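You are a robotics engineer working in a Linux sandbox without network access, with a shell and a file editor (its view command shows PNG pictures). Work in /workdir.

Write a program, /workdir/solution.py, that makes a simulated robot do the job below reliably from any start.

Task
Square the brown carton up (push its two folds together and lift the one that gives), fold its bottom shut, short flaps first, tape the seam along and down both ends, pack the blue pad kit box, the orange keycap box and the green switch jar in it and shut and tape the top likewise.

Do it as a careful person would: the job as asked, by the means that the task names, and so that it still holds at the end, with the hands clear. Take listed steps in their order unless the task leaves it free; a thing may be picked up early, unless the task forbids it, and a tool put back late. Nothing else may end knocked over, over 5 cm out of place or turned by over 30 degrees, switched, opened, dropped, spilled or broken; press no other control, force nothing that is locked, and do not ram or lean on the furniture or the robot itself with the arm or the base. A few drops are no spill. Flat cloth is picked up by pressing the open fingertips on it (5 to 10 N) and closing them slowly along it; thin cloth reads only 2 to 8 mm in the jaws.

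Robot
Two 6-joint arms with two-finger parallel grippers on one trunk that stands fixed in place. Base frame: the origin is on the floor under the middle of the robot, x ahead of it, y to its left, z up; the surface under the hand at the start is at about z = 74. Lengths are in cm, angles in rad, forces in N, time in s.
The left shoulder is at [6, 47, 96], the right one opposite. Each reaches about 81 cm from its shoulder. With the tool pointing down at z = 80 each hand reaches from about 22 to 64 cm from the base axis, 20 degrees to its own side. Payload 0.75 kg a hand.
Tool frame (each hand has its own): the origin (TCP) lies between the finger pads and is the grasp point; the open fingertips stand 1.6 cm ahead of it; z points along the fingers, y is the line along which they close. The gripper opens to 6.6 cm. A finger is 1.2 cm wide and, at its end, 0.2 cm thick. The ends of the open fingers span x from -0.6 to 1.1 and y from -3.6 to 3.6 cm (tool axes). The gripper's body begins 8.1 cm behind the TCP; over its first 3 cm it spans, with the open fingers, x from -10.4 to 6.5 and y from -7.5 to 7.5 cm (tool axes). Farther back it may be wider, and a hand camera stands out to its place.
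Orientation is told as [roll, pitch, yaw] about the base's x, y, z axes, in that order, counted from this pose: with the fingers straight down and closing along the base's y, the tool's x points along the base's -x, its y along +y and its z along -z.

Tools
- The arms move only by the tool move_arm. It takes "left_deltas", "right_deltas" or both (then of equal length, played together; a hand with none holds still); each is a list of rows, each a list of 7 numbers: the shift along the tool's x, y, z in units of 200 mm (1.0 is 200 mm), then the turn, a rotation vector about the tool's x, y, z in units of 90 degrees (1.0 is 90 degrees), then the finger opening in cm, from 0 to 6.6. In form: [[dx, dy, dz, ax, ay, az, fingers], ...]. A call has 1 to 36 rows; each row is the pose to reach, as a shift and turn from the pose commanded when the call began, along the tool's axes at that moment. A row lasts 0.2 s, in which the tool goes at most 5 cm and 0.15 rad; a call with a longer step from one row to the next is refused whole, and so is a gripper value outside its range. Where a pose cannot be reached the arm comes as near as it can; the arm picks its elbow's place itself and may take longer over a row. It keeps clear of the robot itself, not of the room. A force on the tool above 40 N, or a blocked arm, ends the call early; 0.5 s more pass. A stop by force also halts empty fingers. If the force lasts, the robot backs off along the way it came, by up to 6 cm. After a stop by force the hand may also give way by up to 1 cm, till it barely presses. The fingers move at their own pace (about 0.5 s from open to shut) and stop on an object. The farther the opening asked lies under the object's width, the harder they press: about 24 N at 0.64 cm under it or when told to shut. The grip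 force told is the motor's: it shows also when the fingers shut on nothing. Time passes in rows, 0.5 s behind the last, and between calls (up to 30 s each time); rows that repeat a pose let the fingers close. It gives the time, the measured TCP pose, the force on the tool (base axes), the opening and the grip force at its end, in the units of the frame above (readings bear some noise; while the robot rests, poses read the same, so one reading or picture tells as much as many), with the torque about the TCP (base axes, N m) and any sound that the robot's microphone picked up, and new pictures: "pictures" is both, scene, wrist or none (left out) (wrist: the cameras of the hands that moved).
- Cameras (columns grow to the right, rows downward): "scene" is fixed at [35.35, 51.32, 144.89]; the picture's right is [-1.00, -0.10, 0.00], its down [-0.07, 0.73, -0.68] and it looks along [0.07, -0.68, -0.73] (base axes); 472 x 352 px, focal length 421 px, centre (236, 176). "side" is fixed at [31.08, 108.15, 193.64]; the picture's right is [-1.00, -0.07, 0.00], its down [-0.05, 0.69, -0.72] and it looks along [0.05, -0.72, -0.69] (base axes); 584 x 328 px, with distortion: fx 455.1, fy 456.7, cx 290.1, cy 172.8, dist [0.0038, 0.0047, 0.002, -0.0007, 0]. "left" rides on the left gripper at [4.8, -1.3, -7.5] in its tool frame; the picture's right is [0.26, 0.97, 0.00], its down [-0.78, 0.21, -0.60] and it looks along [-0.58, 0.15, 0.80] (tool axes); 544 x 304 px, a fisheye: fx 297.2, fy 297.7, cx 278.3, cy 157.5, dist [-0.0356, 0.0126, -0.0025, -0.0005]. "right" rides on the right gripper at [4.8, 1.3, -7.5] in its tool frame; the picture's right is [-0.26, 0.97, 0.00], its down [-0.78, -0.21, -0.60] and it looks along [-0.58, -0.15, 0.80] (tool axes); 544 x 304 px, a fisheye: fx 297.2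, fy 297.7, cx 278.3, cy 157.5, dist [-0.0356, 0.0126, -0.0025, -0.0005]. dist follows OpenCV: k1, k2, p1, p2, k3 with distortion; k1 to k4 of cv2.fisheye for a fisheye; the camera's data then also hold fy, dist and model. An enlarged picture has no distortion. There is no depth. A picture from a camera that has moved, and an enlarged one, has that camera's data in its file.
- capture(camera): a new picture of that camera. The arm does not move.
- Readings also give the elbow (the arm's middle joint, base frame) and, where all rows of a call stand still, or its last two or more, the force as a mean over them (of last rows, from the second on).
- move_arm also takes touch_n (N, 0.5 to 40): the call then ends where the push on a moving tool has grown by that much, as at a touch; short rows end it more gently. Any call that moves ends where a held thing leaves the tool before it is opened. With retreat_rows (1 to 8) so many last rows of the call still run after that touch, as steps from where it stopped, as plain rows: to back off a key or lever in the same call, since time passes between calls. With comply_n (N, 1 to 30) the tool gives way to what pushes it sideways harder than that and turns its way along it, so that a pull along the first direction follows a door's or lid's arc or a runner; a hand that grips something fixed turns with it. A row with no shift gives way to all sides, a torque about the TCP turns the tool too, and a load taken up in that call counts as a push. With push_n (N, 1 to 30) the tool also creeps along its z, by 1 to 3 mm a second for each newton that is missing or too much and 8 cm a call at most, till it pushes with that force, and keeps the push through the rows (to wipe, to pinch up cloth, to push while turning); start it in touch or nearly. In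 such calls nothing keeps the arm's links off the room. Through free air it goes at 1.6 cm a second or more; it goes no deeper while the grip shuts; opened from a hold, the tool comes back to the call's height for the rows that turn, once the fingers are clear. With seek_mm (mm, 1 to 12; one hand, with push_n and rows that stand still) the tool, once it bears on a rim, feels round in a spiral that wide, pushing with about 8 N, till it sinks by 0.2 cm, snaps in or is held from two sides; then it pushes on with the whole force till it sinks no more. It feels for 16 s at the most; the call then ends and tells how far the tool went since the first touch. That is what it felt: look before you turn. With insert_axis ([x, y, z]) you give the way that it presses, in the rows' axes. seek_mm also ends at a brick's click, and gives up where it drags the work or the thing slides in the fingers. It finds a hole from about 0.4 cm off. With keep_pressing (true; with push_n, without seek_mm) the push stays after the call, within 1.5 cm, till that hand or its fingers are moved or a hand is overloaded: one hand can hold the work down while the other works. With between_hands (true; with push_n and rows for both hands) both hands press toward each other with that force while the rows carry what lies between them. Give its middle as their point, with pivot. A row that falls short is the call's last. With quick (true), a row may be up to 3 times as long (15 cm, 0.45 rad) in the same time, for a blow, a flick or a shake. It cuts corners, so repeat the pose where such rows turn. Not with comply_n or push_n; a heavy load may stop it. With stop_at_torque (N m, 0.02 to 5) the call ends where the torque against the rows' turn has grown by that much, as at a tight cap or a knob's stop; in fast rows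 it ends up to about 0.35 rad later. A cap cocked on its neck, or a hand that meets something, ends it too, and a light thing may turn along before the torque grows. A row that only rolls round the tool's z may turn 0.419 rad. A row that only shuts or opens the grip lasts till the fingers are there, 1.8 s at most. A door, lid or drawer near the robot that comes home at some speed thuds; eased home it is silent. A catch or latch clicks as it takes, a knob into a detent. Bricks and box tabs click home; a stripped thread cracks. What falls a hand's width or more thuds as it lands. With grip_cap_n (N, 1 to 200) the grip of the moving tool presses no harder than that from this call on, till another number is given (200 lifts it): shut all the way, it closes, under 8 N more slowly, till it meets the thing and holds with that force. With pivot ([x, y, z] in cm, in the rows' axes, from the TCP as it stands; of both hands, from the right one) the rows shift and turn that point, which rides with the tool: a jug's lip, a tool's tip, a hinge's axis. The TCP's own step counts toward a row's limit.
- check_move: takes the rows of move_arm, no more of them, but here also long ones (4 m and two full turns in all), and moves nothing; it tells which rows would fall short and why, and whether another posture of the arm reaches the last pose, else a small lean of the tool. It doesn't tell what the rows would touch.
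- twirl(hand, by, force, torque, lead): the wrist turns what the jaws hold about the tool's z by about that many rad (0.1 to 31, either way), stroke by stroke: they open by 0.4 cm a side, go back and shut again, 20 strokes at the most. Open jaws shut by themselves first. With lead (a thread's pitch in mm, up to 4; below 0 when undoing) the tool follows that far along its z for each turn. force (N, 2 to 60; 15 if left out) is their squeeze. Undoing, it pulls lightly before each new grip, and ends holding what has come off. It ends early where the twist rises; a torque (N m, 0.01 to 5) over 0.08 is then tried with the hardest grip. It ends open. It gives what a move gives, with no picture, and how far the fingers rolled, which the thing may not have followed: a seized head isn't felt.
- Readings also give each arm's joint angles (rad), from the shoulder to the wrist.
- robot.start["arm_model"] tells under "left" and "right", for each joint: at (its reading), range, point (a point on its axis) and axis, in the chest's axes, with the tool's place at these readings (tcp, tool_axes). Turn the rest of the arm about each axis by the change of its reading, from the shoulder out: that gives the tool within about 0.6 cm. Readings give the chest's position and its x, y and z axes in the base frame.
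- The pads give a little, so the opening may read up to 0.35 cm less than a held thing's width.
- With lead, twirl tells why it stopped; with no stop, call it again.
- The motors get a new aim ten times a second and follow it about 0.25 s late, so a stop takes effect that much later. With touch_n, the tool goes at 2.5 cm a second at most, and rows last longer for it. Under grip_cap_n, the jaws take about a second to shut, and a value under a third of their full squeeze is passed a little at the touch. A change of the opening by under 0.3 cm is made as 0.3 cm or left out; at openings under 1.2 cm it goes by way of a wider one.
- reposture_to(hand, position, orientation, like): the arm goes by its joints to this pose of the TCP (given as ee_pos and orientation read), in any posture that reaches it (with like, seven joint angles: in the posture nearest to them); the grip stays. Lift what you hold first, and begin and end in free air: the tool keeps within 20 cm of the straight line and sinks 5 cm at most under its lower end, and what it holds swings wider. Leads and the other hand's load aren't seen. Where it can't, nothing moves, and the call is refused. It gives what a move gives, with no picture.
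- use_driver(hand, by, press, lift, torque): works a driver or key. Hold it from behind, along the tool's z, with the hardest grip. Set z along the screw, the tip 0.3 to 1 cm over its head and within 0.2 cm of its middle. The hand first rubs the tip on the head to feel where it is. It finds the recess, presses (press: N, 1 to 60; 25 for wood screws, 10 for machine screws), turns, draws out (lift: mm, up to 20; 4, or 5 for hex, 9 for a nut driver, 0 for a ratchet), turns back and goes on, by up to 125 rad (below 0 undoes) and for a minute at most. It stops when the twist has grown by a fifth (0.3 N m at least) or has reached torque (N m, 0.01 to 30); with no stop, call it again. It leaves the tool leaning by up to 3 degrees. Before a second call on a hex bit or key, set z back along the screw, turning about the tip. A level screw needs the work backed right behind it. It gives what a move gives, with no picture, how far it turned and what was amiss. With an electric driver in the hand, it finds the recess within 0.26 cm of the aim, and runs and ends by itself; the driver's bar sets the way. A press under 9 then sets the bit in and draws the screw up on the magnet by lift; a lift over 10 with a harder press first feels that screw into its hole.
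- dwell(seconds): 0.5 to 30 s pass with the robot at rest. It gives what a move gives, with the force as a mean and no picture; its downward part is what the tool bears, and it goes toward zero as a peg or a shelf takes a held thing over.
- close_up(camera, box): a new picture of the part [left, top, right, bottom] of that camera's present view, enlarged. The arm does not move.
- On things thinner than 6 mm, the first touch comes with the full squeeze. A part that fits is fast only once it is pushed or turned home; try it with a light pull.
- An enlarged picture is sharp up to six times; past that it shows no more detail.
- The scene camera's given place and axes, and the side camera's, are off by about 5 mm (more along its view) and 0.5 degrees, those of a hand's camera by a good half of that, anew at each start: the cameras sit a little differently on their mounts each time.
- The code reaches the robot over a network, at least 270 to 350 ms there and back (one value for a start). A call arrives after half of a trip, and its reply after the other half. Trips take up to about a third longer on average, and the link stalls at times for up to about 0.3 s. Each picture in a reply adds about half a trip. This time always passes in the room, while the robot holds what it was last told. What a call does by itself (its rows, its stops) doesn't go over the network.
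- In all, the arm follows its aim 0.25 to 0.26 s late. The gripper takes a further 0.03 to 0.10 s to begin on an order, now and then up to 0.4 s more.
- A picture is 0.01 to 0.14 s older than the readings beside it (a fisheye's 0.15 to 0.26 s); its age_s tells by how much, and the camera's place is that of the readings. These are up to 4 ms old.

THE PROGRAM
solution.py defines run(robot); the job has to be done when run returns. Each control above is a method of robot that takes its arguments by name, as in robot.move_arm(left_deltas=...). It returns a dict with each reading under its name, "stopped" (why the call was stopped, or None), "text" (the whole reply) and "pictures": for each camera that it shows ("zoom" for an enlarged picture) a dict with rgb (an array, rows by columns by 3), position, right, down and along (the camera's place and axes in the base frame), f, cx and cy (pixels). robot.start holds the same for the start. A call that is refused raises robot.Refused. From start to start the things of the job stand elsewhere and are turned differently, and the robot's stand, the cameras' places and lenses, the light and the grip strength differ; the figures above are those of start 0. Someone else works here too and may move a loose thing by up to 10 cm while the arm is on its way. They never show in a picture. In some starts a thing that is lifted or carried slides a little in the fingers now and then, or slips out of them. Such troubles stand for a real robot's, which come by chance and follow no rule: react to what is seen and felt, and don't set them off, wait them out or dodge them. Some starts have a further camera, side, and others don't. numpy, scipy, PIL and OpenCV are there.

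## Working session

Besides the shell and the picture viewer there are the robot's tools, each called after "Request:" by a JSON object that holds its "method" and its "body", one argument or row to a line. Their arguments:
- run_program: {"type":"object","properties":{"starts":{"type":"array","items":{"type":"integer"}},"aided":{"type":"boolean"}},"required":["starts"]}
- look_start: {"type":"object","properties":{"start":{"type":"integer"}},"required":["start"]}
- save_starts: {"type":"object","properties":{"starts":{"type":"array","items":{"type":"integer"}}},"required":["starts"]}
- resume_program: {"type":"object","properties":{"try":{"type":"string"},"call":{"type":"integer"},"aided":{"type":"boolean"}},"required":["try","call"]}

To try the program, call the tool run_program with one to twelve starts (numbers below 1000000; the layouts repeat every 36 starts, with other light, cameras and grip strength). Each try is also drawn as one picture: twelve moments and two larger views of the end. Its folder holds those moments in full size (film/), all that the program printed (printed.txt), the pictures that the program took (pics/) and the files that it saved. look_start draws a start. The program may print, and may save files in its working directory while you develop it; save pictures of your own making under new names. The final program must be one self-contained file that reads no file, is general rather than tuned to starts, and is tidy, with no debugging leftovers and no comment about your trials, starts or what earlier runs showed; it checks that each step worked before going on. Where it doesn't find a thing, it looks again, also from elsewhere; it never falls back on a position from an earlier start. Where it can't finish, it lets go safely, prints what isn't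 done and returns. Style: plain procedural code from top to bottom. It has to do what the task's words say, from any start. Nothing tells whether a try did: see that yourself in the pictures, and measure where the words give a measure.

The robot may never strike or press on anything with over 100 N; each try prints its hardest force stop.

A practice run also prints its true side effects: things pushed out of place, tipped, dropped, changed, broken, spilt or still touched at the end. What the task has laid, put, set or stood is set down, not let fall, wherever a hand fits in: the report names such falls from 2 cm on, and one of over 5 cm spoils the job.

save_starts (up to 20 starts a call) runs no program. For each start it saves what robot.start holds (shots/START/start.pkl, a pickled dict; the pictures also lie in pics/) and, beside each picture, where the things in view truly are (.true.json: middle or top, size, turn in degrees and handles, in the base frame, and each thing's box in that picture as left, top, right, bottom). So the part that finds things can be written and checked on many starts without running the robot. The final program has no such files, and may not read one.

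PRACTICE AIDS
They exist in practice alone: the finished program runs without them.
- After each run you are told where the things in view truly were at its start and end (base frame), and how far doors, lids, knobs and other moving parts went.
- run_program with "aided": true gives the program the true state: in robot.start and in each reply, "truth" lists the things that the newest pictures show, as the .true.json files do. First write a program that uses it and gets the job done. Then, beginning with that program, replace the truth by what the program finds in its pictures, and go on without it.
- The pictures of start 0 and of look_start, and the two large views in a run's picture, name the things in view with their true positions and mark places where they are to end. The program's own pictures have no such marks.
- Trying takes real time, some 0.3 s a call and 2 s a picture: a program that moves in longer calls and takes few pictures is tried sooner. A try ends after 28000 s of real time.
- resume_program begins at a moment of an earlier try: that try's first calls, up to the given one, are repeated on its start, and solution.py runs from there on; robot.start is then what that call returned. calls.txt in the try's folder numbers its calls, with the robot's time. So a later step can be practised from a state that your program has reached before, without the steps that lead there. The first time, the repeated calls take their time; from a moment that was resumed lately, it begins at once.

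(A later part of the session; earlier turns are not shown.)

```bash
cd /workdir && sed -n 420,780p src/c_job.py
```

```text
    log('hover', [round(pose(h)[0][2] - table[h], 2) for h in HANDS], 'span', round(gap(pose('left'), pose('right'))[0], 2))  #dev
    move(left=[stop(p, low['left'] - 0.1) for p in (0.7, 1.1, 1.4, 1.7)], step=0.3,
         right=[edge(-0.9, low['right']), edge(-1.3, 1.7), edge(-1.9, 1.7), edge(-2.5, 1.7)])
    given = lever((14, 2.2)) - lever((22, 1.7), (35, 1.0))
    log('given', round(given, 2)); st('35'); note('35')  #dev
    if given > 0.6:
        lever((50, 0.5), (65, 0.3), (80, 0.3), (90, 0.2), (75, 0), (60, 0), (45, -0.3), (32, -1))
    else:
        lever((22, 1.2), (8, 1.0), (3, 0))
    move(left=shifted('left', -2 * u + 2 * UP), right=shifted('right', 3 * u + UP), step=0.8)


def bend_square(c, u, angle):
    """With the left fold stopped, the right hand goes astride the raised fold and bends the walls so far past square that they stay square."""
    r = axes(-tan(35) * u - UP, -np.cross(UP, u))

    def astride(deg, push=0.0, press=0.0):
        g, back = np.interp(deg, (55, 90), (3.2, 4.5)), 3.35 - 2.2 * max(tan(deg - 90), 0)
        return tip(right_fold(c, u, deg, push, press) - back * u + BOARD * UP, r, g, np.sign(r[2, 1]) * g / 2)

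    def clear(deg, push, rise=0.6):
        p, _, g = astride(deg, push)
        return p + rise * UP, r, g

    travel(left=fold_stop(c, u, -2, 7), right=clear(angle, -4, 5))
    settle()
    move(left=fold_stop(c, u, -2, 1.6), right=clear(angle, -4, 1), step=0.8)
    bear_down(['left'], 0.42)
    lift = pose('left')[0][2] - fold_stop(c, u, 0, 0)[0][2]
    steps = np.linspace(angle, 90, 7)
    move(left=fold_stop(c, u, -0.4, lift + 0.1), right=clear(angle, -0.6, 0.8), step=0.7)
    stopped = move(left=[fold_stop(c, u, 0.3, lift - 0.15, np.clip(a - 10, 32, 43)) for a in steps], right=[clear(a, 0.3) for a in steps], step=0.7)
    st('90', ['right']); note('90')  #dev
    if stopped or not bear_down(['right'], 0.5, 2.5):
        move(right=[clear(a, -1) for a in (80, 65, 50, 35)], step=1)
        move(left=shifted('left', -2 * u + 2 * UP), right=shifted('right', 4 * u + UP), step=1)
        return
    press = astride(90)[0][2] - S['aim']['right'][0][2]
    log('press', round(press, 2))  #dev
    move(right=astride(95, 0, press), step=0.7)
    move(left=[fold_stop(c, u, -6, 3, 43), fold_stop(c, u, -16, 18, 43)])
    for a in range(100, 137, 6):
        move(right=astride(a, 0, press - 0.4 * (a > 115)), step=0.8)
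    st('136', ['right']); note('136')  #dev
    wait(4)
    for a in range(130, 89, -8):
        move(right=astride(a, 0, press - 0.8), step=0.6)
    for by in (u + 1.5 * UP, 2 * u + 3.5 * UP):
        move(right=shifted('right', by), step=0.8)


def square(c, u, goal):
    """Makes a square tube of the flat carton; gives its place, direction and angle."""
    feet = [(1.3, 0), (1.55, 0), (1.05, 0), (1.3, 0.35), (1.8, 0), (0.8, 0.35), (1.3, 0)]
    for _ in range(20):
        c, u, angle, _ = find_tube(c, u)
        mark('tube')  #dev
        if 80 < angle < 104:
            return c, u, angle
        astray = max(np.linalg.norm(c - goal), abs(heading(u) + 90) / 2.5)
        if astray > (1.6 if angle < 9 else 5.5) and angle < 50:
            c, u = drag_flat(c, u, goal, angle)
        elif angle >= 9:
            bend_square(c, u, angle)
        elif feet:
            pop_open(c, u, *feet.pop(0))
    raise Failed('the carton is not squared up')


def stand_up(c, u, angle):
    """Goes astride the lying tube's upper wall until the palm pushes it along, takes it and stands it bottom up on the work place."""
    w = np.cross(UP, u)
    r = axes(w, u)
    middle = c + 7.5 * cos(angle) * u + (BOARD + 7.5 * sin(angle)) * UP
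    edge = c + 15 * cos(angle) * u + (BOARD * 1.5 + 15 * sin(angle)) * UP - (WALL / 2 + FLAP) * w
    travel(right=(*within_reach('right', at(c, 101) - 5 * w + 12 * u, axes(-UP, u - w)), OPEN))

    def enter(depth, rise=0.0):
        poses = [(edge + depth * w + (rise - (depth - 3) / 2 * tan(dip)) * UP, turn(-u, dip) @ r) for dip in range(0, 27, 2)]
        return next((p for p in poses if reachable('right', *p)), poses[-1])

    if move(right=[enter(-3.5, 6)] + [enter(d, 0.6) for d in (-3.5, -1, 2, 3.5, 5, 7, 9, 10.6)], step=1.5):
        return move(right=[enter(-3.5, 0.6), enter(-3.5, 8)], step=1.5)
    fingers(0, ['right'])
    st('pinch', ['right'])  #dev
    place, f, _ = work_place('bottom')
    via, yaw = vec(37, -11, TABLE), wrap(heading(-f) - heading(u))

    def carry(p, height, pitch, spin=0.0):
        m = turn(UP, spin) @ turn(-u, pitch)
        return at(p, TABLE + height) + m @ (edge + 8.6 * w - middle), m @ r

    path = [carry(middle + 2 * w + t * (via - middle - 2 * w), h, a) for t, h, a in ((0, 9.9, 0), (0.4, 14.4, 15), (0.8, 17, 35), (1, 17.8, 55), (1, 17.4, 75), (1, 15.7, 90))]
    path += [carry(via, 15.4, 90, t * yaw) for t in (0.33, 0.66, 1)] + [carry(place, 15.4, 90, yaw)]
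    for _ in range(3):
        if move(right=path, step=2) and opening('right') > 0.1:
            path = [shifted('right', vec(2, 0, 1))] + path[np.argmin([gap(p, pose('right'))[1] for p in path]):]
        else:
            break
    move(right=carry(place, WALL / 2 + FLAP - 0.3, 90, yaw), step=0.7)
    fingers(3, ['right'])
    move(right=shifted('right', 13 * UP))


def shift_carton(c, f, top, goal, g):
    """Takes the open carton by its right long flap and wall and sets it down where it should stand."""
    def grip(p, f, rise):
        return at(p, top + FLAP - BOARD - 7.5 + rise) - (WIDTH + BOARD) / 2 * np.cross(UP, f), axes(-UP, -f)

    travel(right=(*within_reach('right', *grip(c, f, 12)), OPEN))
    settle(['right'])
    move(right=[within_reach('right', *grip(c, f, 8)), grip(c, f, 0)], step=1.5)
    fingers(0, ['right'])
    move(right=[grip(c, f, 1.2), grip(goal, g, 1.2), grip(goal, g, -0.2)], step=1)
    fingers(4, ['right'])
    move(right=within_reach('right', *grip(goal, g, 13)))


# ---------------------------------------------------------------- flaps

def flap_pose(hand, c, f, top, long, angle, radius, g, lean, back, rise=0.0):
    """The hand's pose that has its outer fingertip on a flap, leaning outward and toward the shoulder; and the flap's own way."""
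    inward = -SIDE[hand] * np.cross(UP, f) if long else SIDE[hand] * f
    x = -f if long else SIDE[hand] * np.cross(UP, f)
    hinge = at(c, top - BOARD * (1 if long else 2)) - (WIDTH if long else LENGTH) / 2 * inward
    along, out = sin(angle) * inward + cos(angle) * UP, sin(angle) * UP - cos(angle) * inward
    for more in range(0, 21, 2):
        r = axes(tan(lean) * inward - tan(back + more) * x - UP, x)
        p = tip(hinge + radius * along + BOARD * out + rise * UP, r, abs(g), -np.sign(r[:, 1] @ inward) * g / 2)
        if stretch(hand, *p[:2]) < REACH:
            break
    return p, along


def both(step):
    return step if isinstance(step, dict) else dict.fromkeys(HANDS, step)


def flap_moves(place, steps, step=1.0):
    return move(**{h: [flap_pose(h, *place, *both(s)[h])[0] for s in steps] for h in both(steps[0])}, step=step)


def flap_approach(place, first):
    """Comes in along each flap, which lies a good twenty degrees inside of its first step, and from above."""
    paths = {}
    for h, s in both(first).items():
        (p, r, g), _ = flap_pose(h, *place, *s)
        along = flap_pose(h, *place, min(s[0] + 22, 0), *s[1:])[1]
        paths[h] = [(p + 3 * along + (1.5 + 2 * np.hypot(*along[:2]) + 1.5 * (s[2] < 0)) * UP, r, g), (p + 3 * along, r, g), (p, r, g)]
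    travel(**{h: path[0] for h, path in paths.items()})
    move(**paths, step=1.5)
    settle()


def flap_push(place, steps):
    """Pushes flaps through these steps, making up for what each arm trails; tells whether they went freely."""
    trail = {h: np.zeros(3) for h in HANDS}
    for step in map(both, steps):
        goals = {h: flap_pose(h, *place, *s) for h, s in step.items()}
        for _ in range(3):
            stopped = move(**{h: (p - trail[h], r, g) for h, ((p, r, g), _) in goals.items()}, step=0.7)
            flap_note(step, place) if DEV.get('flaps') else None  #dev
            if stopped or any(opening(h) > abs(s[2]) + 0.8 or held_up(h) > 3.5 for h, s in step.items()):
                log('  flap blocked'); flap_note(step, place); zoom('blocked', at(place[0], place[2] + 2), 17)  #dev
                return False
            behind = 0
            for h, ((p, _, _), along) in goals.items():
                miss = trail[h] + 0.8 * (pose(h)[0] - p)
                miss -= (miss @ along) * along * (step[h][0] < 100)
                miss *= min(1, 3 / max(np.linalg.norm(miss), 1e-6))
                behind = max(behind, np.linalg.norm(miss - trail[h]) * (step[h][0] < 60))
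                trail[h] = miss
            if behind < 0.5:
                break
    return True


def flap_leave():
    move(**{h: (*pose(h), 4.5) for h in HANDS}, step=1.5)
    move(**{h: within_reach(h, at(pose(h)[0], 103), pose(h)[1]) for h in HANDS}, step=1.5)


SHORT_STEPS = [(-24, 5, 5, 8, 24), (5, 5, 4.4, 14, 24), (20, 5, 4.4, 17, 23), (36, 5, 4.4, 21, 20), (54, 5, 4.4, 26, 15),
               (72, 5, 4.4, 29, 10), (90, 5, 4.4, 30, 7), (98, 4.8, 2.6, 27, 6), (108, 4.6, 0, 22, 6), (122, 4.5, 0, 15, 5),
               (133, 4.4, 0, 11, 5), (142, 4.3, 0, 7, 5), (149, 4.3, 0, 5, 5), (155, 4.3, 0, 4, 5)]
LONG_STEPS = [(-35, 5.2, 4.8, 28, 0), (-15, 5, 4.4, 28, 0), (5, 5.2, 4.2, 30, 0), (15, 5.2, 4.2, 32, 0), (25, 5.2, 4.2, 36, 0), (36, 5.2, 4.2, 40, 0),
              (48, 5.1, 4.2, 46, 0), (62, 5, 3.6, 51, 0), (78, 4.8, 2.6, 50, 0), (93, 4.8, 1.6, 46, 0)]
LONG_HOLD = [(94, 4, 0, 42, 0), (99, 4, 0, 42, 0)]
LONG_RELEASE = [(70, 5, 1.6, 44, 0), (45, 5.2, 1.6, 42, 0), (30, 5.5, 1.6, 42, 0, 5)]


def fold_shorts(c, f, top, now, most):
    """Folds the short flaps in and creases them, bent past flat, so that they stay down."""
    place = (c, f, top, False)
    steps = [{h: max((t for t in SHORT_STEPS if t[0] <= min(s[0], most[h]))) for h in HANDS} for s in SHORT_STEPS if s[0] > min(min(now) - 35, 60)]
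    flap_approach(place, {h: (min(s[0], angle - 24), *s[1:]) for (h, s), angle in zip(steps[0].items(), now)})
    if not flap_push(place, steps[1:] + steps[-1:]):
        return flap_leave()
    flap_moves(place, [(120, 4.3, 0, 14, 5), (90, 4.5, 0, 14, 8), (60, 5, 0, 14, 14), (60, 5, 0, 14, 26, 8)], 1.5)


def long_start(now):
    return min(now, 0) - 22, 5.2, 4.8, 28, 0


def long_steps(now):
    """The steps that bring a long flap from this angle to flat."""
    return [s for s in LONG_STEPS if s[0] > now - 10]


def fold_longs(c, f, top, now):
    """Folds and creases both long flaps at once."""
    place = (c, f, top, True)
    flap_approach(place, dict(zip(HANDS, map(long_start, now))))
    if not flap_push(place, long_steps(min(*now, 0)) + LONG_STEPS[-1:]):
        return flap_leave()
    flap_moves(place, LONG_RELEASE, 1.5)


def fold_longs_in_turn(c, f, top, now):
    """The left hand, astride its long flap, keeps the near short flap down while the right folds the other; then it folds its own."""
    place, now = (c - 5 * f, f, top, True), np.minimum(now, 0)
    flap_approach(place, {'left': (now[0] - 22, 5.5, OPEN, 12, 5), 'right': long_start(now[1])})
    astride = (0, -1.4, 5.8, 10, 5)
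    steps = [{'left': (-65, 2.3, OPEN, 12, 5)}, {'left': astride}] + [{'left': astride, 'right': s} for s in long_steps(now[1])[:-1] + LONG_HOLD]
    if not flap_push(place, steps):
        return flap_leave()
    flap_moves(place, [{'left': s} for s in ((-70, 2, OPEN, 12, 5), (-45, 5.5, OPEN, 15, 5), (-38, 5, 4.8, 28, 0))], 1.5)
    if not flap_push(place, [{'left': s} for s in long_steps(-8) + LONG_STEPS[-1:]]):
        return flap_leave()
    flap_moves(place, LONG_RELEASE, 1.5)


def fold_last_long(c, f, top, now):
    """One hand presses its flap shut and so keeps the carton in place while the other folds the flap that still stands."""
    place, (hand, other) = (c, f, top, True), [HANDS[k] for k in np.argsort(now)]
    flap_approach(place, {hand: long_start(min(now)), other: long_steps(20)[0]})
    if not flap_push(place, [{other: s} for s in long_steps(40)[:-1] + LONG_HOLD]):
        return flap_leave()
    if not flap_push(place, [{hand: s} for s in long_steps(min(*now, 0)) + LONG_STEPS[-1:]]):
        return flap_leave()
    flap_moves(place, LONG_RELEASE, 1.5)


def spread_longs(c, f, top):
    """Hooks the long flaps from inside and bends them outward until they leave room for the hand; gives the carton's place."""
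    def hook(angle, rise=0):
        return angle, 5.2, -OPEN, 8, 8, rise

    for _ in range(3):
        place = (c, f, top, True)
        flap_approach(place, hook(24))
        flap_push(place, map(hook, (0, -12, -24, -36, -50, -64)))
        note('spread')  #dev
        flap_moves(place, [hook(-45), hook(-15), hook(12), hook(12, 8)], 1.5)
        c, f, flaps, _ = find_standing(c, f, top, SPREAD)
        if max(flaps[2:]) < -18:
            break
    return c, f


# ---------------------------------------------------------------- taping

def gun_path(c, nose):
    """From the lying gun's handle up to where it has swung against the hand, which lies back on the way to keep the gun nearly level."""
    tcp = at(c, TABLE + 2.9) + turn(UP, heading(nose)) @ GUN_GRIP
    options = sorted(((yaw, roll) for yaw in range(-10, 11, 2) for roll in range(-6, 7, 2)), key=np.linalg.norm)
    for back in range(35, -1, -5):
        for yaw, roll in options:
            r = turn(UP, yaw) @ turn(nose, roll) @ axes(-UP, nose)
            path = [(at(tcp + 5 * (a / 62) ** 2 * nose, TABLE + 20.85 * sin(a + 8)), turn(np.cross(nose, UP), back * a / (62 - back)) @ r)
                    for a in np.linspace(0, 62 - back, 5)]
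            path.append((path[-1][0] + UP, path[-1][1]))
            q = np.array([joints('right', *p) for p in path + [(path[-1][0] + 12 * UP, path[-1][1]), (tcp + 9 * UP, r)]])
            if np.ptp(q[:, 5]) < 1.2 and np.abs(q[:, 5]).max() < HIGH[5] - 0.06 and q[:, 4].min() > 0.2:
                return path
    raise Failed('the tape gun is out of reach')


def gun_pose(c, f, top, a, h, lean, across=0.0):
    """The right hand's pose that has the roller a along the seam and h over it, the gun leaning toward the robot as nearly so as the arm reaches."""
    l, (roller, gun) = np.cross(UP, f), S['gun']
    turns = [turn(l, -lean - more) @ np.column_stack([-UP, f, -l]) @ gun.T for more in sorted(range(-12, 13), key=abs)]
    poses = [(at(c, top + h) + a * f + across * l - r @ roller, r) for r in turns]
    return min(poses, key=lambda p: max(stretch('right', *p), REACH + 0.4))


def roller_at(c, f, top):
    """How far the roller is along the seam, and how high over it."""
    p, r = pose('right')
    return np.array([f, UP]) @ (p + r @ S['gun'][0] - at(c, top))


def holding_gun():
    return 1.6 < opening('right') < 2.8 and S['grip']['right'] == 0 and S['reply']['right_grasp_force'] > 3


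def grip_gun(c, nose, side, path):
    """Comes down behind the path's start, looking at the gun on the way, and grips its handle loosely; gives the path as corrected, or None."""
    travel(right=(path[0][0] + 14 * UP, path[0][1], OPEN))
    across = np.cross(UP, nose)
    for height in (10, 4):
        move(right=(path[0][0] + height * UP, path[0][1]))
        settle(['right'])
        seen = see_gun(*look('right'), [np.r_[c[:2], heading(nose)]], 4.5 if side else 3, side, True)
        told_gun(seen and seen[1:])  #dev
        if not seen or np.linalg.norm(seen[1] - c) > 4.3:
            return None
        shift = (seen[1] - c + (path[0][0] - c) @ nose * (seen[2] - nose)) @ across * across
        shift += (0 if side else 0.5) * np.clip((seen[1] - c) @ nose - 0.2, -1.6, 1.6) * nose
        c, path = c + shift, [(p + shift, r) for p, r in path]
    (p, r), g = path[0], 5 + abs(sin(side))
    behind = p - (0 if side else 2) * nose
    if not move(right=[(behind + 3.5 * UP, r, g), (behind, r), (p, r)], step=1):
        fingers(0, ['right'], grip_cap_n=10)
    return path if 1.6 < opening('right') < 3.8 else None


def release_gun():
    fingers(5.5, ['right'], grip_cap_n=200)
    move(right=within_reach('right', *shifted('right', 9 * UP)[:2]))


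def tip_gun(c, nose, side):
    """Takes the gun that stands on edge by its handle and tips it over onto its plate."""
    tcp, r = lying_gun(np.r_[c[:2], heading(nose)], side)[5].mean(0) + 0.6 * UP, gun_path(c, nose)[0][1]
    path = grip_gun(c, nose, side, [within_reach('right', tcp + a / 25 * UP, turn(nose, -a * sin(side)) @ r) for a in (0, 25, 50)])
    if path:
        fingers(0, ['right'], grip_cap_n=200)
        move(right=path[1:], step=1.5)
        st('tipped', ['right'])  #dev
    release_gun()


def turn_gun_over(c, nose):
    """Lifts the gun by its handle's end until it hangs, stands it on its nose and lays it down on its plate."""
    tcp, r = gun_path(c + turn(UP, heading(nose)) @ vec(-5.2, 3.5, 0), nose)[0]
    path = grip_gun(c, nose, 180, [within_reach('right', tcp + 14 * (a / 90) ** 2 * nose + 28 * sin(a) * UP, r) for a in range(0, 91, 15)])
    foot, r = vec(max(52, S['edge'] + 22), S['home'][0][1], TABLE), axes(-UP, way(180))
    if path and not move(right=path[1:], step=1.5):
        fingers(0, ['right'], grip_cap_n=200)
        travel(right=within_reach('right', foot + vec(2.9, 0, 30), r))
        st('hanging', ['right'])  #dev
    if holding_gun():
        bear_down(['right'], 0.8, 9)
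        st('on nose', ['right'])  #dev
        arm = vec(2.9, 0, pose('right')[0][2] - TABLE)
        move(right=[within_reach('right', foot + arm, r)] * 4, grip_cap_n=10)
        move(right=[within_reach('right', foot + turn(way(90), -a) @ arm + max(a - 50, 0) / 7 * way(0), r) for a in range(10, 91, 10)], step=1.2)
        st('laid', ['right'])  #dev
        S['lies'] = (foot - 10 * way(0), way(0), 0)
    release_gun()


def lift_gun(c, nose):
    """Lifts the gun's handle in a loose grip, so that it swings against the hand, and then holds it tight."""
    path = grip_gun(c, nose, 0, gun_path(c, nose))
    if path:
        move(right=path[1:], step=1.5)
    fingers(0 if holding_gun() else 5, ['right'], grip_cap_n=200)
    st('gun up', ['right'])  #dev
```

```bash
cd /workdir && sed -n 780,1121p src/c_job.py; cat src/d_main.py
```

```text
    st('gun up', ['right'])  #dev
    if holding_gun():
        move(right=within_reach('right', at(path[-1][0], 102), path[-1][1]))
    gun = axes(vec(cos(GUN_STOP), 0, -sin(GUN_STOP)), vec(sin(GUN_STOP), 0, cos(GUN_STOP))).T
    S['gun'] = (gun @ (GUN_ROLLER - GUN_GRIP + 0.5 * way(0)), gun)


def take_gun():
    """Picks the gun up, after laying it on its plate if it has fallen otherwise. Its home follows half way where someone has moved it."""
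    last = S['lies'][0]
    c, nose, side = find_gun()
    if np.linalg.norm(c - last) > 4:
        S['home'] = (S['home'][0] + (c - last) / 2, S['home'][1])
    for tries in range(14):
        grip = at(c, TABLE + 3) - (10.5 if side else 5.3) * nose
        beyond = stretch('right', grip, DOWN_AXES) - REACH
        awkward = grip[0] < 27 + 4 * max(nose[0], 0) or beyond > 0
        if awkward and side % 180 == 0 and (tries % 3 < 2 or beyond > 4):
            drag(c, nose, c + 10 * unit(vec(48, -47, TABLE) - c), 0, {'right': vec(2.5, 0, 0)}, TABLE + 5.7, 6, 0.4)
        elif side == 180:
            turn_gun_over(c, nose)
        elif side:
            tip_gun(c, nose, side)
        else:
            lift_gun(c, nose)
        if holding_gun():
            return
        c, nose, side = find_gun()
    raise Failed('the tape gun is not picked up')


def lay_gun():
    """Lowers the gun, nearly level, onto its nose and lays down its handle, which turns in the fingers."""
    c, nose, _ = S['lies'] = (*S['home'], 0)
    path = gun_path(c - 1.2 * nose, nose)
    above = within_reach('right', at(path[-1][0], 102), path[-1][1])
    if travel(right=above) and holding_gun():
        reposture('right', *above)
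    need(gap(pose('right'), above)[0] < 3 or not holding_gun(), 'the tape gun is not put back')
    for point in path[::-1]:
        gun_state('  lay') if DEV.get('gun') else None  #dev
        if holding_gun():
            move(right=point, step=1.5)
    release_gun()


def return_gun():
    """Puts the gun back, anew if it has slipped and come to lie elsewhere."""
    for last in (False, False, True):
        if holding_gun():
            lay_gun()
        (c, nose, side), (home, direction) = find_gun(), S['home']
        log('   gun off home', (c - home)[:2], round(wrap(heading(nose) - heading(direction))))  #dev
        if last or (np.linalg.norm(c - home) < 3.5 and nose @ direction > cos(20) and not side):
            return
        take_gun()


def sight_side(c, f, top):
    """The left camera sees the held gun and the carton from the side, until the roller is where it is thought to be. Tells whether it is."""
    l = np.cross(UP, f)
    for ahead in (2, 4, 0, 6, 3):
        go_clear(left=look_pose('left', at(c, top + 14) + ahead * f + 32 * l, at(c, top + 3) + 10 * f))
        settle(['right'])
        (p, r), (roller, gun) = pose('right'), S['gun']
        view, known = onto_side(*look('left'), standing(S['carton']))
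        (seen, seen_axes), share = see_from_side(view, p + r @ roller, r @ gun, f)
        told_held(f'side {known:.2f}', seen, seen_axes, share, c, f, top)  #dev
        if known > 0.5 and share > 0.45:
            S['gun'] = (r.T @ (seen - p), r.T @ seen_axes)
            roll((c, f, top), [(15, 1.5, 18)], 1)
            if np.linalg.norm(np.cross(seen - p - r @ roller, l)) < 1.2:
                return True
    return False


def sight_front(c, f, top, widest, bias=(0, 0)):
    """The left camera sees the held gun along the seam: that tells how far it is off the seam and tilted."""
    l, (p, r), (roller, gun) = np.cross(UP, f), pose('right'), S['gun']
    view = onto_seam(*look('left'), c, f, top)
    seen, seen_axes = see_from_front(view, p + r @ roller, r @ gun, f, np.arange(-widest, widest + 1.0))
    told_held('front', seen, seen_axes, 0, c, f, top)  #dev
    r, tilt = S['aim']['right'][1], np.degrees(np.arcsin(seen_axes[2, 2])) - bias[1]
    S['gun'] = (roller + r.T @ l * ((seen - c) @ l - bias[0]), r.T @ turn(f, -tilt) @ r @ gun)


def hold_seam(c, f, top):
    """The left hand's open fingers, sighted astride the gap, press both long flaps shut near the robot; tells whether neither has got between them."""
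    l, r, flaps = np.cross(UP, f), axes(tan(25) * f - UP, -f), S['carton'][6:8]
    spot = at(c, top) + max(-6.5, (S['edge'] + 1.5 - c[0]) / f[0]) * f
    travel(left=tip(spot + 9 * UP, r, OPEN))
    settle(['left'])
    if min(flaps) < 80:
        error = hand_error(*look('left'), standing(S['carton']), l)
        log('     hand error', error, flaps)  #dev
        spot, r = spot - (error[3:] @ l) * l, r @ turn(vec(1, 0, 0), -error[0])
    astride = spot + FLAP / 2 * (sin(flaps[1]) - sin(flaps[0])) * l
    move(left=tip(astride + 7.5 * UP, r, OPEN), step=1)
    settle(['left'])
    move(left=[tip(astride + 4 * UP, r, OPEN), tip(spot + UP + 0.2 * l, r, OPEN), tip(spot - 0.6 * UP + 0.3 * l, r, 4)], step=1)
    move(left=tip(spot - 1.5 * UP + 0.3 * l, r, 4), step=0.5)
    st('hold', ['left']); DEV.get('zoom') and (note('hold'), shot('hold', 'left'))  #dev
    return held_up('left') < 2.3


def hold_beside(c, f, top):
    """The left hand makes way for the gun and, leaning in from the left, presses its shut fingers on the flap."""
    l = np.cross(UP, f)
    r, spot = axes(tan(10) * f - l - UP, -f), at(c, top) + 2 * f + 6 * l
    way_there = vec((-8, 2, 4), (0, 1, 3), (0, 0, 1), (0, 0.4, -1.1)) @ np.array([f, l, UP])
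    move(left=[shifted('left', 3.5 * UP)] + [tip(spot + p, r, 0) for p in way_there], step=1.5)


def roll(place, steps, step):
    return move(right=[gun_pose(*place, *s) for s in steps], step=step, spin=0.05)


def rub_far_wall(place):
    """Rolls down and up the far wall, harder and to either side until the tape has been heard to run."""
    start = S['rips']
    for a, across in ((8.7, 0.8), (8, 0.8), (7.6, -0.2), (7.2, 1.9)):
        roll(place, [(14.5, -1.5, 7, across)], 1)
        before = S['rips']  #dev
        roll(place, [(a, -1.5, 7, across)], 0.5)
        pressed = S['rips']  #dev
        roll(place, [(a, -5.8, 7, across)], 0.3)
        gun_note('wall', *place); down = S['rips']  #dev
        roll(place, [(a, -0.5, 7, across)], 0.3)
        log('     rips', a, across, pressed - before, down - pressed, S['rips'] - down)  #dev
        if S['rips'] - start > 2 or not holding_gun():
            break


def climb_corner(place):
    """Rolls over the far corner; tells whether the roller rests on top."""
    for a, h in ((9.9, 2.3), (9.0, 3.4), (8.0, 4.5)):
        roll(place, [(a + 0.1, h - 1.2, 12, 0.3), (a + 0.4, h, 12), (a, h - 0.4, 12), (a, -0.8, 12), (min(a, 8.5) - 0.3, -1.0, 10)], 0.25)
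        gun_note('on', *place)  #dev
        if roller_at(*place)[0] < 11.5 and roller_at(*place)[1] > 0:
            return holding_gun()
    return False


def roll_along(place, end):
    """Rolls along the seam to this station; tells whether the roller got there on top."""
    roll(place, [(min(roller_at(*place)[0], 8.5) - 0.2, -1.0, 10), (end, -1.0, 10)], 0.5)
    gun_note('along', *place)  #dev
    a, h = roller_at(*place)
    return holding_gun() and a < end + 3.5 and h > -0.3


def lay_strip(place, line):
    """With the flaps held shut: sights the gun onto the seam and rolls it up the far wall and along the top."""
    for widest in (6, 3):
        settle(['right'])
        sight_front(*place, widest)
        roll(place, [(15, 1.5, 18)], 1)
    gun_note('hover', *place); mark('hover')  #dev
    rub_far_wall(line)
    if holding_gun() and climb_corner(line):
        sight_front(*place, 4, (-0.2, -2))
        if roll_along(line, 2.5):
            hold_beside(*place)
            roll_along(line, -9)


def tape(c, f, top, across):
    """Brings the gun in from the right, sights it, lays one strip and takes it away again."""
    l = np.cross(UP, f)
    place, line = (c, f, top), (c + across * l, f, top)
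    p, r = gun_pose(*place, 15.5, 2.5, 18)
    outside = (at(p - 26 * l - 3 * f, 106), r)
    travel(right=outside)
    move(right=[(p - 14 * l, r), (p, r)])
    if holding_gun() and sight_side(*place):
        if hold_seam(*place):
            lay_strip(place, line)
        move(left=[shifted('left', -4 * S['aim']['left'][1][:, 2]), shifted('left', 5 * l + 8 * UP)], step=1)
        mark('taped')  #dev
    a, h = roller_at(*place)
    rise = 3 * f if a > 11.5 else max(6.5 - h, 0) * UP
    move(right=[shifted('right', rise), shifted('right', rise - 12 * l)], step=2)
    travel(right=outside)


def untaped(c, f, top, views):
    """Looks at both ends of the carton too, and names the stretches that lack tape."""
    l, x = np.cross(UP, f), np.r_[S['carton'][:4], SHUT, S['carton'][8]]
    go_clear(left=look_pose('left', at(c, top + 12) - 22 * f + 17 * l, at(c, top - 2) - 10 * f),
             right=look_pose('right', at(c, top + 13) + 19 * f - 19 * l, at(c, top - 2) + 10 * f))
    close = [onto_carton(view, standing(x)) for view in look(*HANDS)]
    marks = tape_marks(close, x)
    marks[1] = np.convolve(tape_marks(views[:2] + close, x)[1], (0.5, 0.5), 'valid')
    log('   marks', ' | '.join(' '.join('%d' % (100 * v) for v in m) for m in marks))  #dev
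    return [name for name, mark in zip(('far end', 'seam', 'near end'), marks) if mark.min() < 0.07]


def tape_end(end, c, f, top, flaps):
    """Lays a strip from either end, turning the carton round in between, and more as long as a stretch has not stuck; gives the carton's place."""
    missing, states, strips = ['seam'], [flaps], 0
    for across in (0, 0, 0.4, -0.4, 0, 0.4, -0.4, 0):
        if 'near end' in missing and ('far end' not in missing or strips > 1):
            f, strips = -f, 0
        c, f = slide_in_place(end, c, f, states)
        mark('ready')  #dev
        rest('left')
        take_gun()
        tape(c, f, top, across)
        return_gun()
        c, f, flaps, views = find_standing(c, f, top, *([SHUT, CREASED] if 'seam' in missing else [SHUT]))
        shut = min(flaps[2:]) > 80
        strips += shut
        missing, states = (untaped(c, f, top, views), [SHUT]) if shut else (['seam'], [flaps])
        note('closed', True, 14); log('missing', missing); mark('closed')  #dev
        if not missing:
            break
    need(shut, f'the {end} is not taped')
    S['flaws'] += [f"the {end}'s {name} is not wholly taped" for name in missing]
    return c, f


# ---------------------------------------------------------------- shutting an end, turning the carton over

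def astray(c, f, goal, g):
    """By how many degrees the standing carton has to be turned, if it is not where it should be; else None."""
    yaw = wrap(heading(g) - heading(f))
    log('placed?', (c - goal)[:2], round(-yaw))  #dev
    return yaw if np.linalg.norm(c - goal) > 2 or abs(yaw) > 6 else None


def slide_in_place(end, c, f, states):
    """Slides and turns the carton, its upper flaps folded, by two fingertips at opposite corners; gives where it then stands."""
    (goal, g, top), extra = work_place(end), 3
    for _ in range(8):
        yaw = astray(c, f, goal, g)
        if yaw is None:
            break
        steps = 1 + abs(yaw) // 66
        to = goal if steps == 1 else vec(max(goal[0], S['edge'] + 10), goal[1], TABLE)
        corner = max((vec(i, j, 0) for i in (-7.5, 7.5) for j in (-5, 5)), key=lambda p: (turn(UP, heading(f) + yaw / steps / 2) @ p)[1])
        need(np.linalg.norm(c - goal) < 14, 'the carton has got out of reach')
        drag(c, f, to, yaw / steps + np.clip(yaw, -extra, extra), {h: SIDE[h] * corner for h in HANDS}, top, 9, 0.6)
        before, (c, f, *_) = f, find_standing(to, turn(UP, yaw / steps) @ f, top, *states)
        extra = extra + 4 if abs(wrap(heading(f) - heading(before))) < abs(yaw / steps) / 3 else 3
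    return c, f


def stand_ready(end, c, f, flaps):
    """Sees that the open carton stands on its work place."""
    goal, g, top = work_place(end)
    for _ in range(3):
        yaw = astray(c, f, goal, g)
        if yaw is None:
            break
        turned = turn(UP, np.clip(yaw, -40, 40)) @ f
        shift_carton(c, f, top, goal, turned)
        c, f, flaps, _ = find_standing(goal, turned, top, UPRIGHT)
    return c, f, top, flaps


def erect(c, u, goal):
    """Squares the carton and stands it bottom up on its work place, anew if it has fallen over."""
    for last in (False, False, True):
        c, u, angle = square(c, u, goal)
        rest('left')
        stand_up(c, u, angle)
        mark('standing')  #dev
        try:
            return stand_ready('bottom', *find_standing(*work_place('bottom'), UPRIGHT)[:3])
        except Failed:
            need(not last, 'the carton is not stood up')
            u = None


def shut_end(end, c, f, top, flaps):
    """Folds the upper flaps, short ones first; gives the carton's place and flap angles."""
    packed = end == 'top'
    most, least_rest = ({'left': 133, 'right': 149}, vec(70, 80)) if packed else (both(155), vec(83, 83))
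    for _ in range(3):
        fold_shorts(c, f, top, flaps[:2], most)
        c, f, flaps, _ = find_standing(c, f, top, np.r_[85, 85, flaps[2:]])
        mark('shorts')  #dev
        if all(flaps[:2] > least_rest):
            break
    need(min(flaps[:2]) > 65, f'the short {end} flaps are not folded')
    for _ in range(5):
        if max(flaps[2:]) > max(min(flaps[2:]) + 15, 22) or max(flaps[2:]) > 36:
            fold_last_long(c, f, top, flaps[2:])
        elif packed or min(flaps[:2]) < 80:
            fold_longs_in_turn(c, f, top, flaps[2:])
        else:
            fold_longs(c, f, top, flaps[2:])
        c, f, flaps, _ = find_standing(c, f, top, np.r_[np.minimum(flaps[:2], 89), 50, 50])
        mark('longs')  #dev
        if min(flaps[2:]) > 36:
            break
    need(min(flaps[2:]) > 33, f'the long {end} flaps are not folded')
    return c, f, top, flaps


def flip(c, f):
    """Takes the carton firmly between the fingertips of both hands by its long walls and turns it over."""
    grip = FLAP + 2.3
    height = WALL + FLAP + BOARD - grip
    place, g, _ = work_place('top')
    place, g = vec(max(place[0], S['edge'] + 9.5), place[1] - 0.3, TABLE), turn(UP, 2) @ g
    via = vec(max(37.5, place[0]), -4, TABLE)

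    def hands(p, z, f, out, roll):
        l = np.cross(UP, f)
        return {h: tip(at(p, TABLE + z) + SIDE[h] * (WIDTH / 2 + BOARD + out) * l, turn(l, roll + FLIP_ROLL[h]) @ axes(-SIDE[h] * l, -f), 3) for h in HANDS}

    def play(steps, step):
        path = [hands(*s) for s in steps]
        return move(**{h: [p[h] for p in path] for h in HANDS}, step=step, spin=0.09)

    travel(**hands(c, 22, f, 4, 0))
    play([(c, grip, f, 2.5, 0)], 2)
    settle()
    play([(c, grip, f, -1.2, 0)], 0.5)
    kept_apart = sum(SIDE[h] * (pose(h)[0] - S['aim'][h][0]) @ np.cross(UP, f) for h in HANDS)
    out = -1.2 - max(3.3 - kept_apart, 0) / 2
    play([(c, grip, f, out, 0)], 0.5)
    st('squeeze'); note('squeeze')  #dev
    play([(c, grip + 2, f, out, 0)] + [(via, 21, way(-12), out, a) for a in range(0, 181, 30)] + [(place, height + 4, g, out, 180)], 1.5)
    st('turned'); note('turned')  #dev
    bear_down(HANDS, 0.4, 4.5)
    st('down'); note('down')  #dev
    height = np.mean([pose(h)[0][2] for h in HANDS]) - TABLE
    play([(place, height, g, 2.5, 180), (place, 24, g, 4, 180)], 2)


def turn_over(c, f):
    """Turns the carton until its taped end no longer shows; gives its place and flap angles."""
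    for _ in range(3):
        flip(*slide_in_place('bottom', c, f, [SHUT]))
        c, f, flaps, views = find_standing(*work_place('top'), UPRIGHT)
        log('   still taped?', np.median(tape_marks(views[:2], np.r_[S['carton'][:4], SHUT, 0])[1]))  #dev
        if np.median(tape_marks(views[:2], np.r_[S['carton'][:4], SHUT, 0])[1]) < 0.25:
            return c, f, flaps
        c, f, *_ = find_standing(c, f, work_place('bottom')[2], SHUT)
    raise Failed('the carton is not turned over')


# ---------------------------------------------------------------- the job

def job():
    c, u = survey()
    goal = squaring_place(*S['home'])
    rest('right')
    clear_room(work_room(c, u, goal), outline(c, u, -11, 26, -13, 13))
    mark('cleared')  #dev
    c, f = tape_end('bottom', *shut_end('bottom', *erect(c, u, goal)))
    c, f, top, _ = stand_ready('top', *turn_over(c, f))
    mark('flipped')  #dev
    c, f = spread_longs(c, f, top)
    mark('spread')  #dev
    c, f, flaps = pack(c, f, top)
    tape_end('top', *shut_end('top', c, f, top, flaps))


def let_go():
    """Puts the tape gun back, sets down whatever else a hand still holds, and takes both hands clear."""
    try:
        if 'gun' in S and holding_gun():
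            return_gun()
    except Failed as trouble:
        S['flaws'].append(str(trouble))
    for h in HANDS:
        if S['grip'][h] == 0 and opening(h) > 0.2:
            bear_down([h], 0.5, 30)
            fingers(OPEN, [h], grip_cap_n=200)
    rest(*HANDS)


def run(robot):
    robot = start(robot)  #dev
    #final begin(robot)
    try:
        job()
    except Exception as trouble:
        import traceback; isinstance(trouble, Failed) or log('CRASH', traceback.format_exc()[-900:])  #dev
        S['flaws'].append(f'{trouble}, and the steps after that are not done')
    let_go()
    log('END', S['flaws'])  #dev
    print('Not done: ' + '; '.join(S['flaws']) if S['flaws'] else 'The carton is packed, shut and taped.')
```

```bash
cd /workdir && head -42 runs/111_start235/log.txt | cut -c1-200; ls runs/111_start235 runs/111_start235/pics | head -150 | tr '\n' ' '
```

```text
  #1 tube [ 48.7  -4.3 -86.8   1.7] share 0.85
  #3 blue  (array([47.8, 17.1]), 89, 5.4) None
  #3 orang (array([56.4, 16.6]), 97, 2.6) None
  #3 green (array([66.3, 16.1]), 0, 5.0) None
  #3 gun (array([ 58.5, -46.6]), 5, 0) None
edge 18.8 33
  #4 blue  (array([47.1, 16.4]), 87, 5.4) None
  #5 blue  (array([47.3, 16.1]), 87, 5.4) None
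  took blue l p=[47.2 16.  77.5] err=[-0.1  0.2 -1.1] F=[ 8. -5. -7.] o=5.41 g=9.9
aside blue [47.3 16.1] [45.4 25. ]
  #6 blue  (array([45.2, 24.9]), 2, 5.4) None
  #7 green (array([65.7, 14.1]), 0, 5.0) None
  #8 green (array([66. , 14.3]), 0, 5.0) None
  took gree l p=[66.  14.4 79.1] err=[ 0.1  0.  -0.7] F=[ 18. -10.  -5.] o=4.89 g=10.0
aside gree [66.  14.3] [56.9 33. ]
  #9 green (array([56.4, 34. ]), 0, 5.0) None
== cleared call 73 t=117
  #10 tube [ 48.7  -4.5 -86.7   2.2] share 0.92
== tube call 80 t=124
  press l p=[40.5  2.8 76.5] err=[0.2 0.1 0.7] F=[-5.  6.  7.] o=0.0 g=22.9
  press r p=[ 45.2 -25.2  76.6] err=[ 0.2 -0.1  0.7] F=[-5. -2. 12.] o=0.0 g=25.7
  dragged l p=[31.7  1.6 76.3] err=[0.7 0.2 0.5] F=[ 6. -6. -0.] o=0.0 g=23.6
  dragged r p=[ 35.4 -26.5  76.8] err=[1.2 0.1 0.9] F=[9. 2. 4.] o=0.0 g=25.2
  #11 tube [ 38.9  -6.1 -89.2   3. ] share 0.82
== tube call 104 t=165
lift [-0.3, -0.21] 1.3 0
hover [np.float64(-0.03), np.float64(0.1)] span 39.67
given 1.27
  35 l p=[37.3  5.5 75. ] err=[1.1 0.8 0.2] F=[6. 0. 2.] o=0.0 g=25.6
  35 r p=[ 37.5 -31.5  83.3] err=[ 0.8 -1.7 -0.3] F=[ -2. -11.  -1.] o=1.2 g=0.1
  #12 tube [ 39.3  -5.3 -91.   29.5] share 0.89
== tube call 139 t=227
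  90 r p=[ 36.7 -15.6  90.3] err=[ 0.1 -0.3 -0.1] F=[-6. -7.  3.] o=4.52 g=1.9
press 0.65
  136 r p=[36.9 -7.2 85.8] err=[0.2 0.1 0.8] F=[-6. -7. 11.] o=4.47 g=0.1
  #13 tube [ 39.5  -5.4 -89.9  91.1] share 0.97
== tube call 186 t=303
  pinch r p=[37.4 -5.  89.7] err=[-0.   0.1 -0.5] F=[-2. -6.  3.] o=0.26 g=32.8
== standing call 196 t=339
  #14 standing [ 36.1  -6.2 -10.8  88.3  -0.6   1.5  -0.5   1.3] share 0.84
placed? [ 1.1 -0.2] 3
  #15 standing [ 36.4  -6.1 -13.7  88.8  86.6  83.9  -0.7  -0.1] share 0.83
runs/111_start235: calls.txt data film film.png log.txt pics printed.txt s01_closed.png s02_closed.png solution.py state  runs/111_start235/pics: 000_left.json 000_left.png 000_right.json 000_right.png 000_scene.json 000_scene.png 000_side.json 000_side.png 008_left.json 008_left.png 009_right.json 009_right.png 010_scene.json 010_scene.png 015_left.json 015_left.png 016_right.json 016_right.png 021_left.json 021_left.png 022_right.json 022_right.png 034_left.json 034_left.png 040_left.json 040_left.png 060_left.json 060_left.png 069_left.json 069_left.png 073_left.json 073_left.png 091_left.json 091_left.png 097_left.json 097_left.png 098_right.json 098_right.png 099_scene.json 099_scene.png 125_left.json 125_left.png 126_right.json 126_right.png 127_scene.json 127_scene.png 165_left.json 165_left.png 166_right.json 166_right.png 167_scene.json 167_scene.png 216_left.json 216_left.png 217_right.json 217_right.png 218_scene.json 218_scene.png 234_left.json 234_left.png 235_right.json 235_right.png 236_scene.json 236_scene.png 266_left.json 266_left.png 267_right.json 267_right.png 268_scene.json 268_scene.png 290_left.json 290_left.png 291_right.json 291_right.png 292_scene.json 292_scene.png 297_right.json 297_right.png 304_right.json 304_right.png 307_right.json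 307_right.png 322_left.json 322_left.png 329_left.json 329_left.png 335_left.json 335_left.png 339_left.json 339_left.png 365_left.json 365_left.png 387_right.json 387_right.png 392_left.json 392_left.png 393_right.json 393_right.png 394_scene.json 394_scene.png 398_left.json 398_left.png 399_right.json 399_right.png 400_side.json 400_side.png 401_zoom.json 401_zoom.png 428_left.json 428_left.png 429_right.json 429_right.png 430_scene.json 430_scene.png 435_right.json 435_right.png 441_right.json 441_right.png 443_right.json 443_right.png 457_left.json 457_left.png 469_left.json 469_left.png 475_left.json 475_left.png 489_left.json 489_left.png 510_right.json 510_right.png 515_left.json 515_left.png 516_right.json 516_right.png 517_scene.json 517_scene.png 
```

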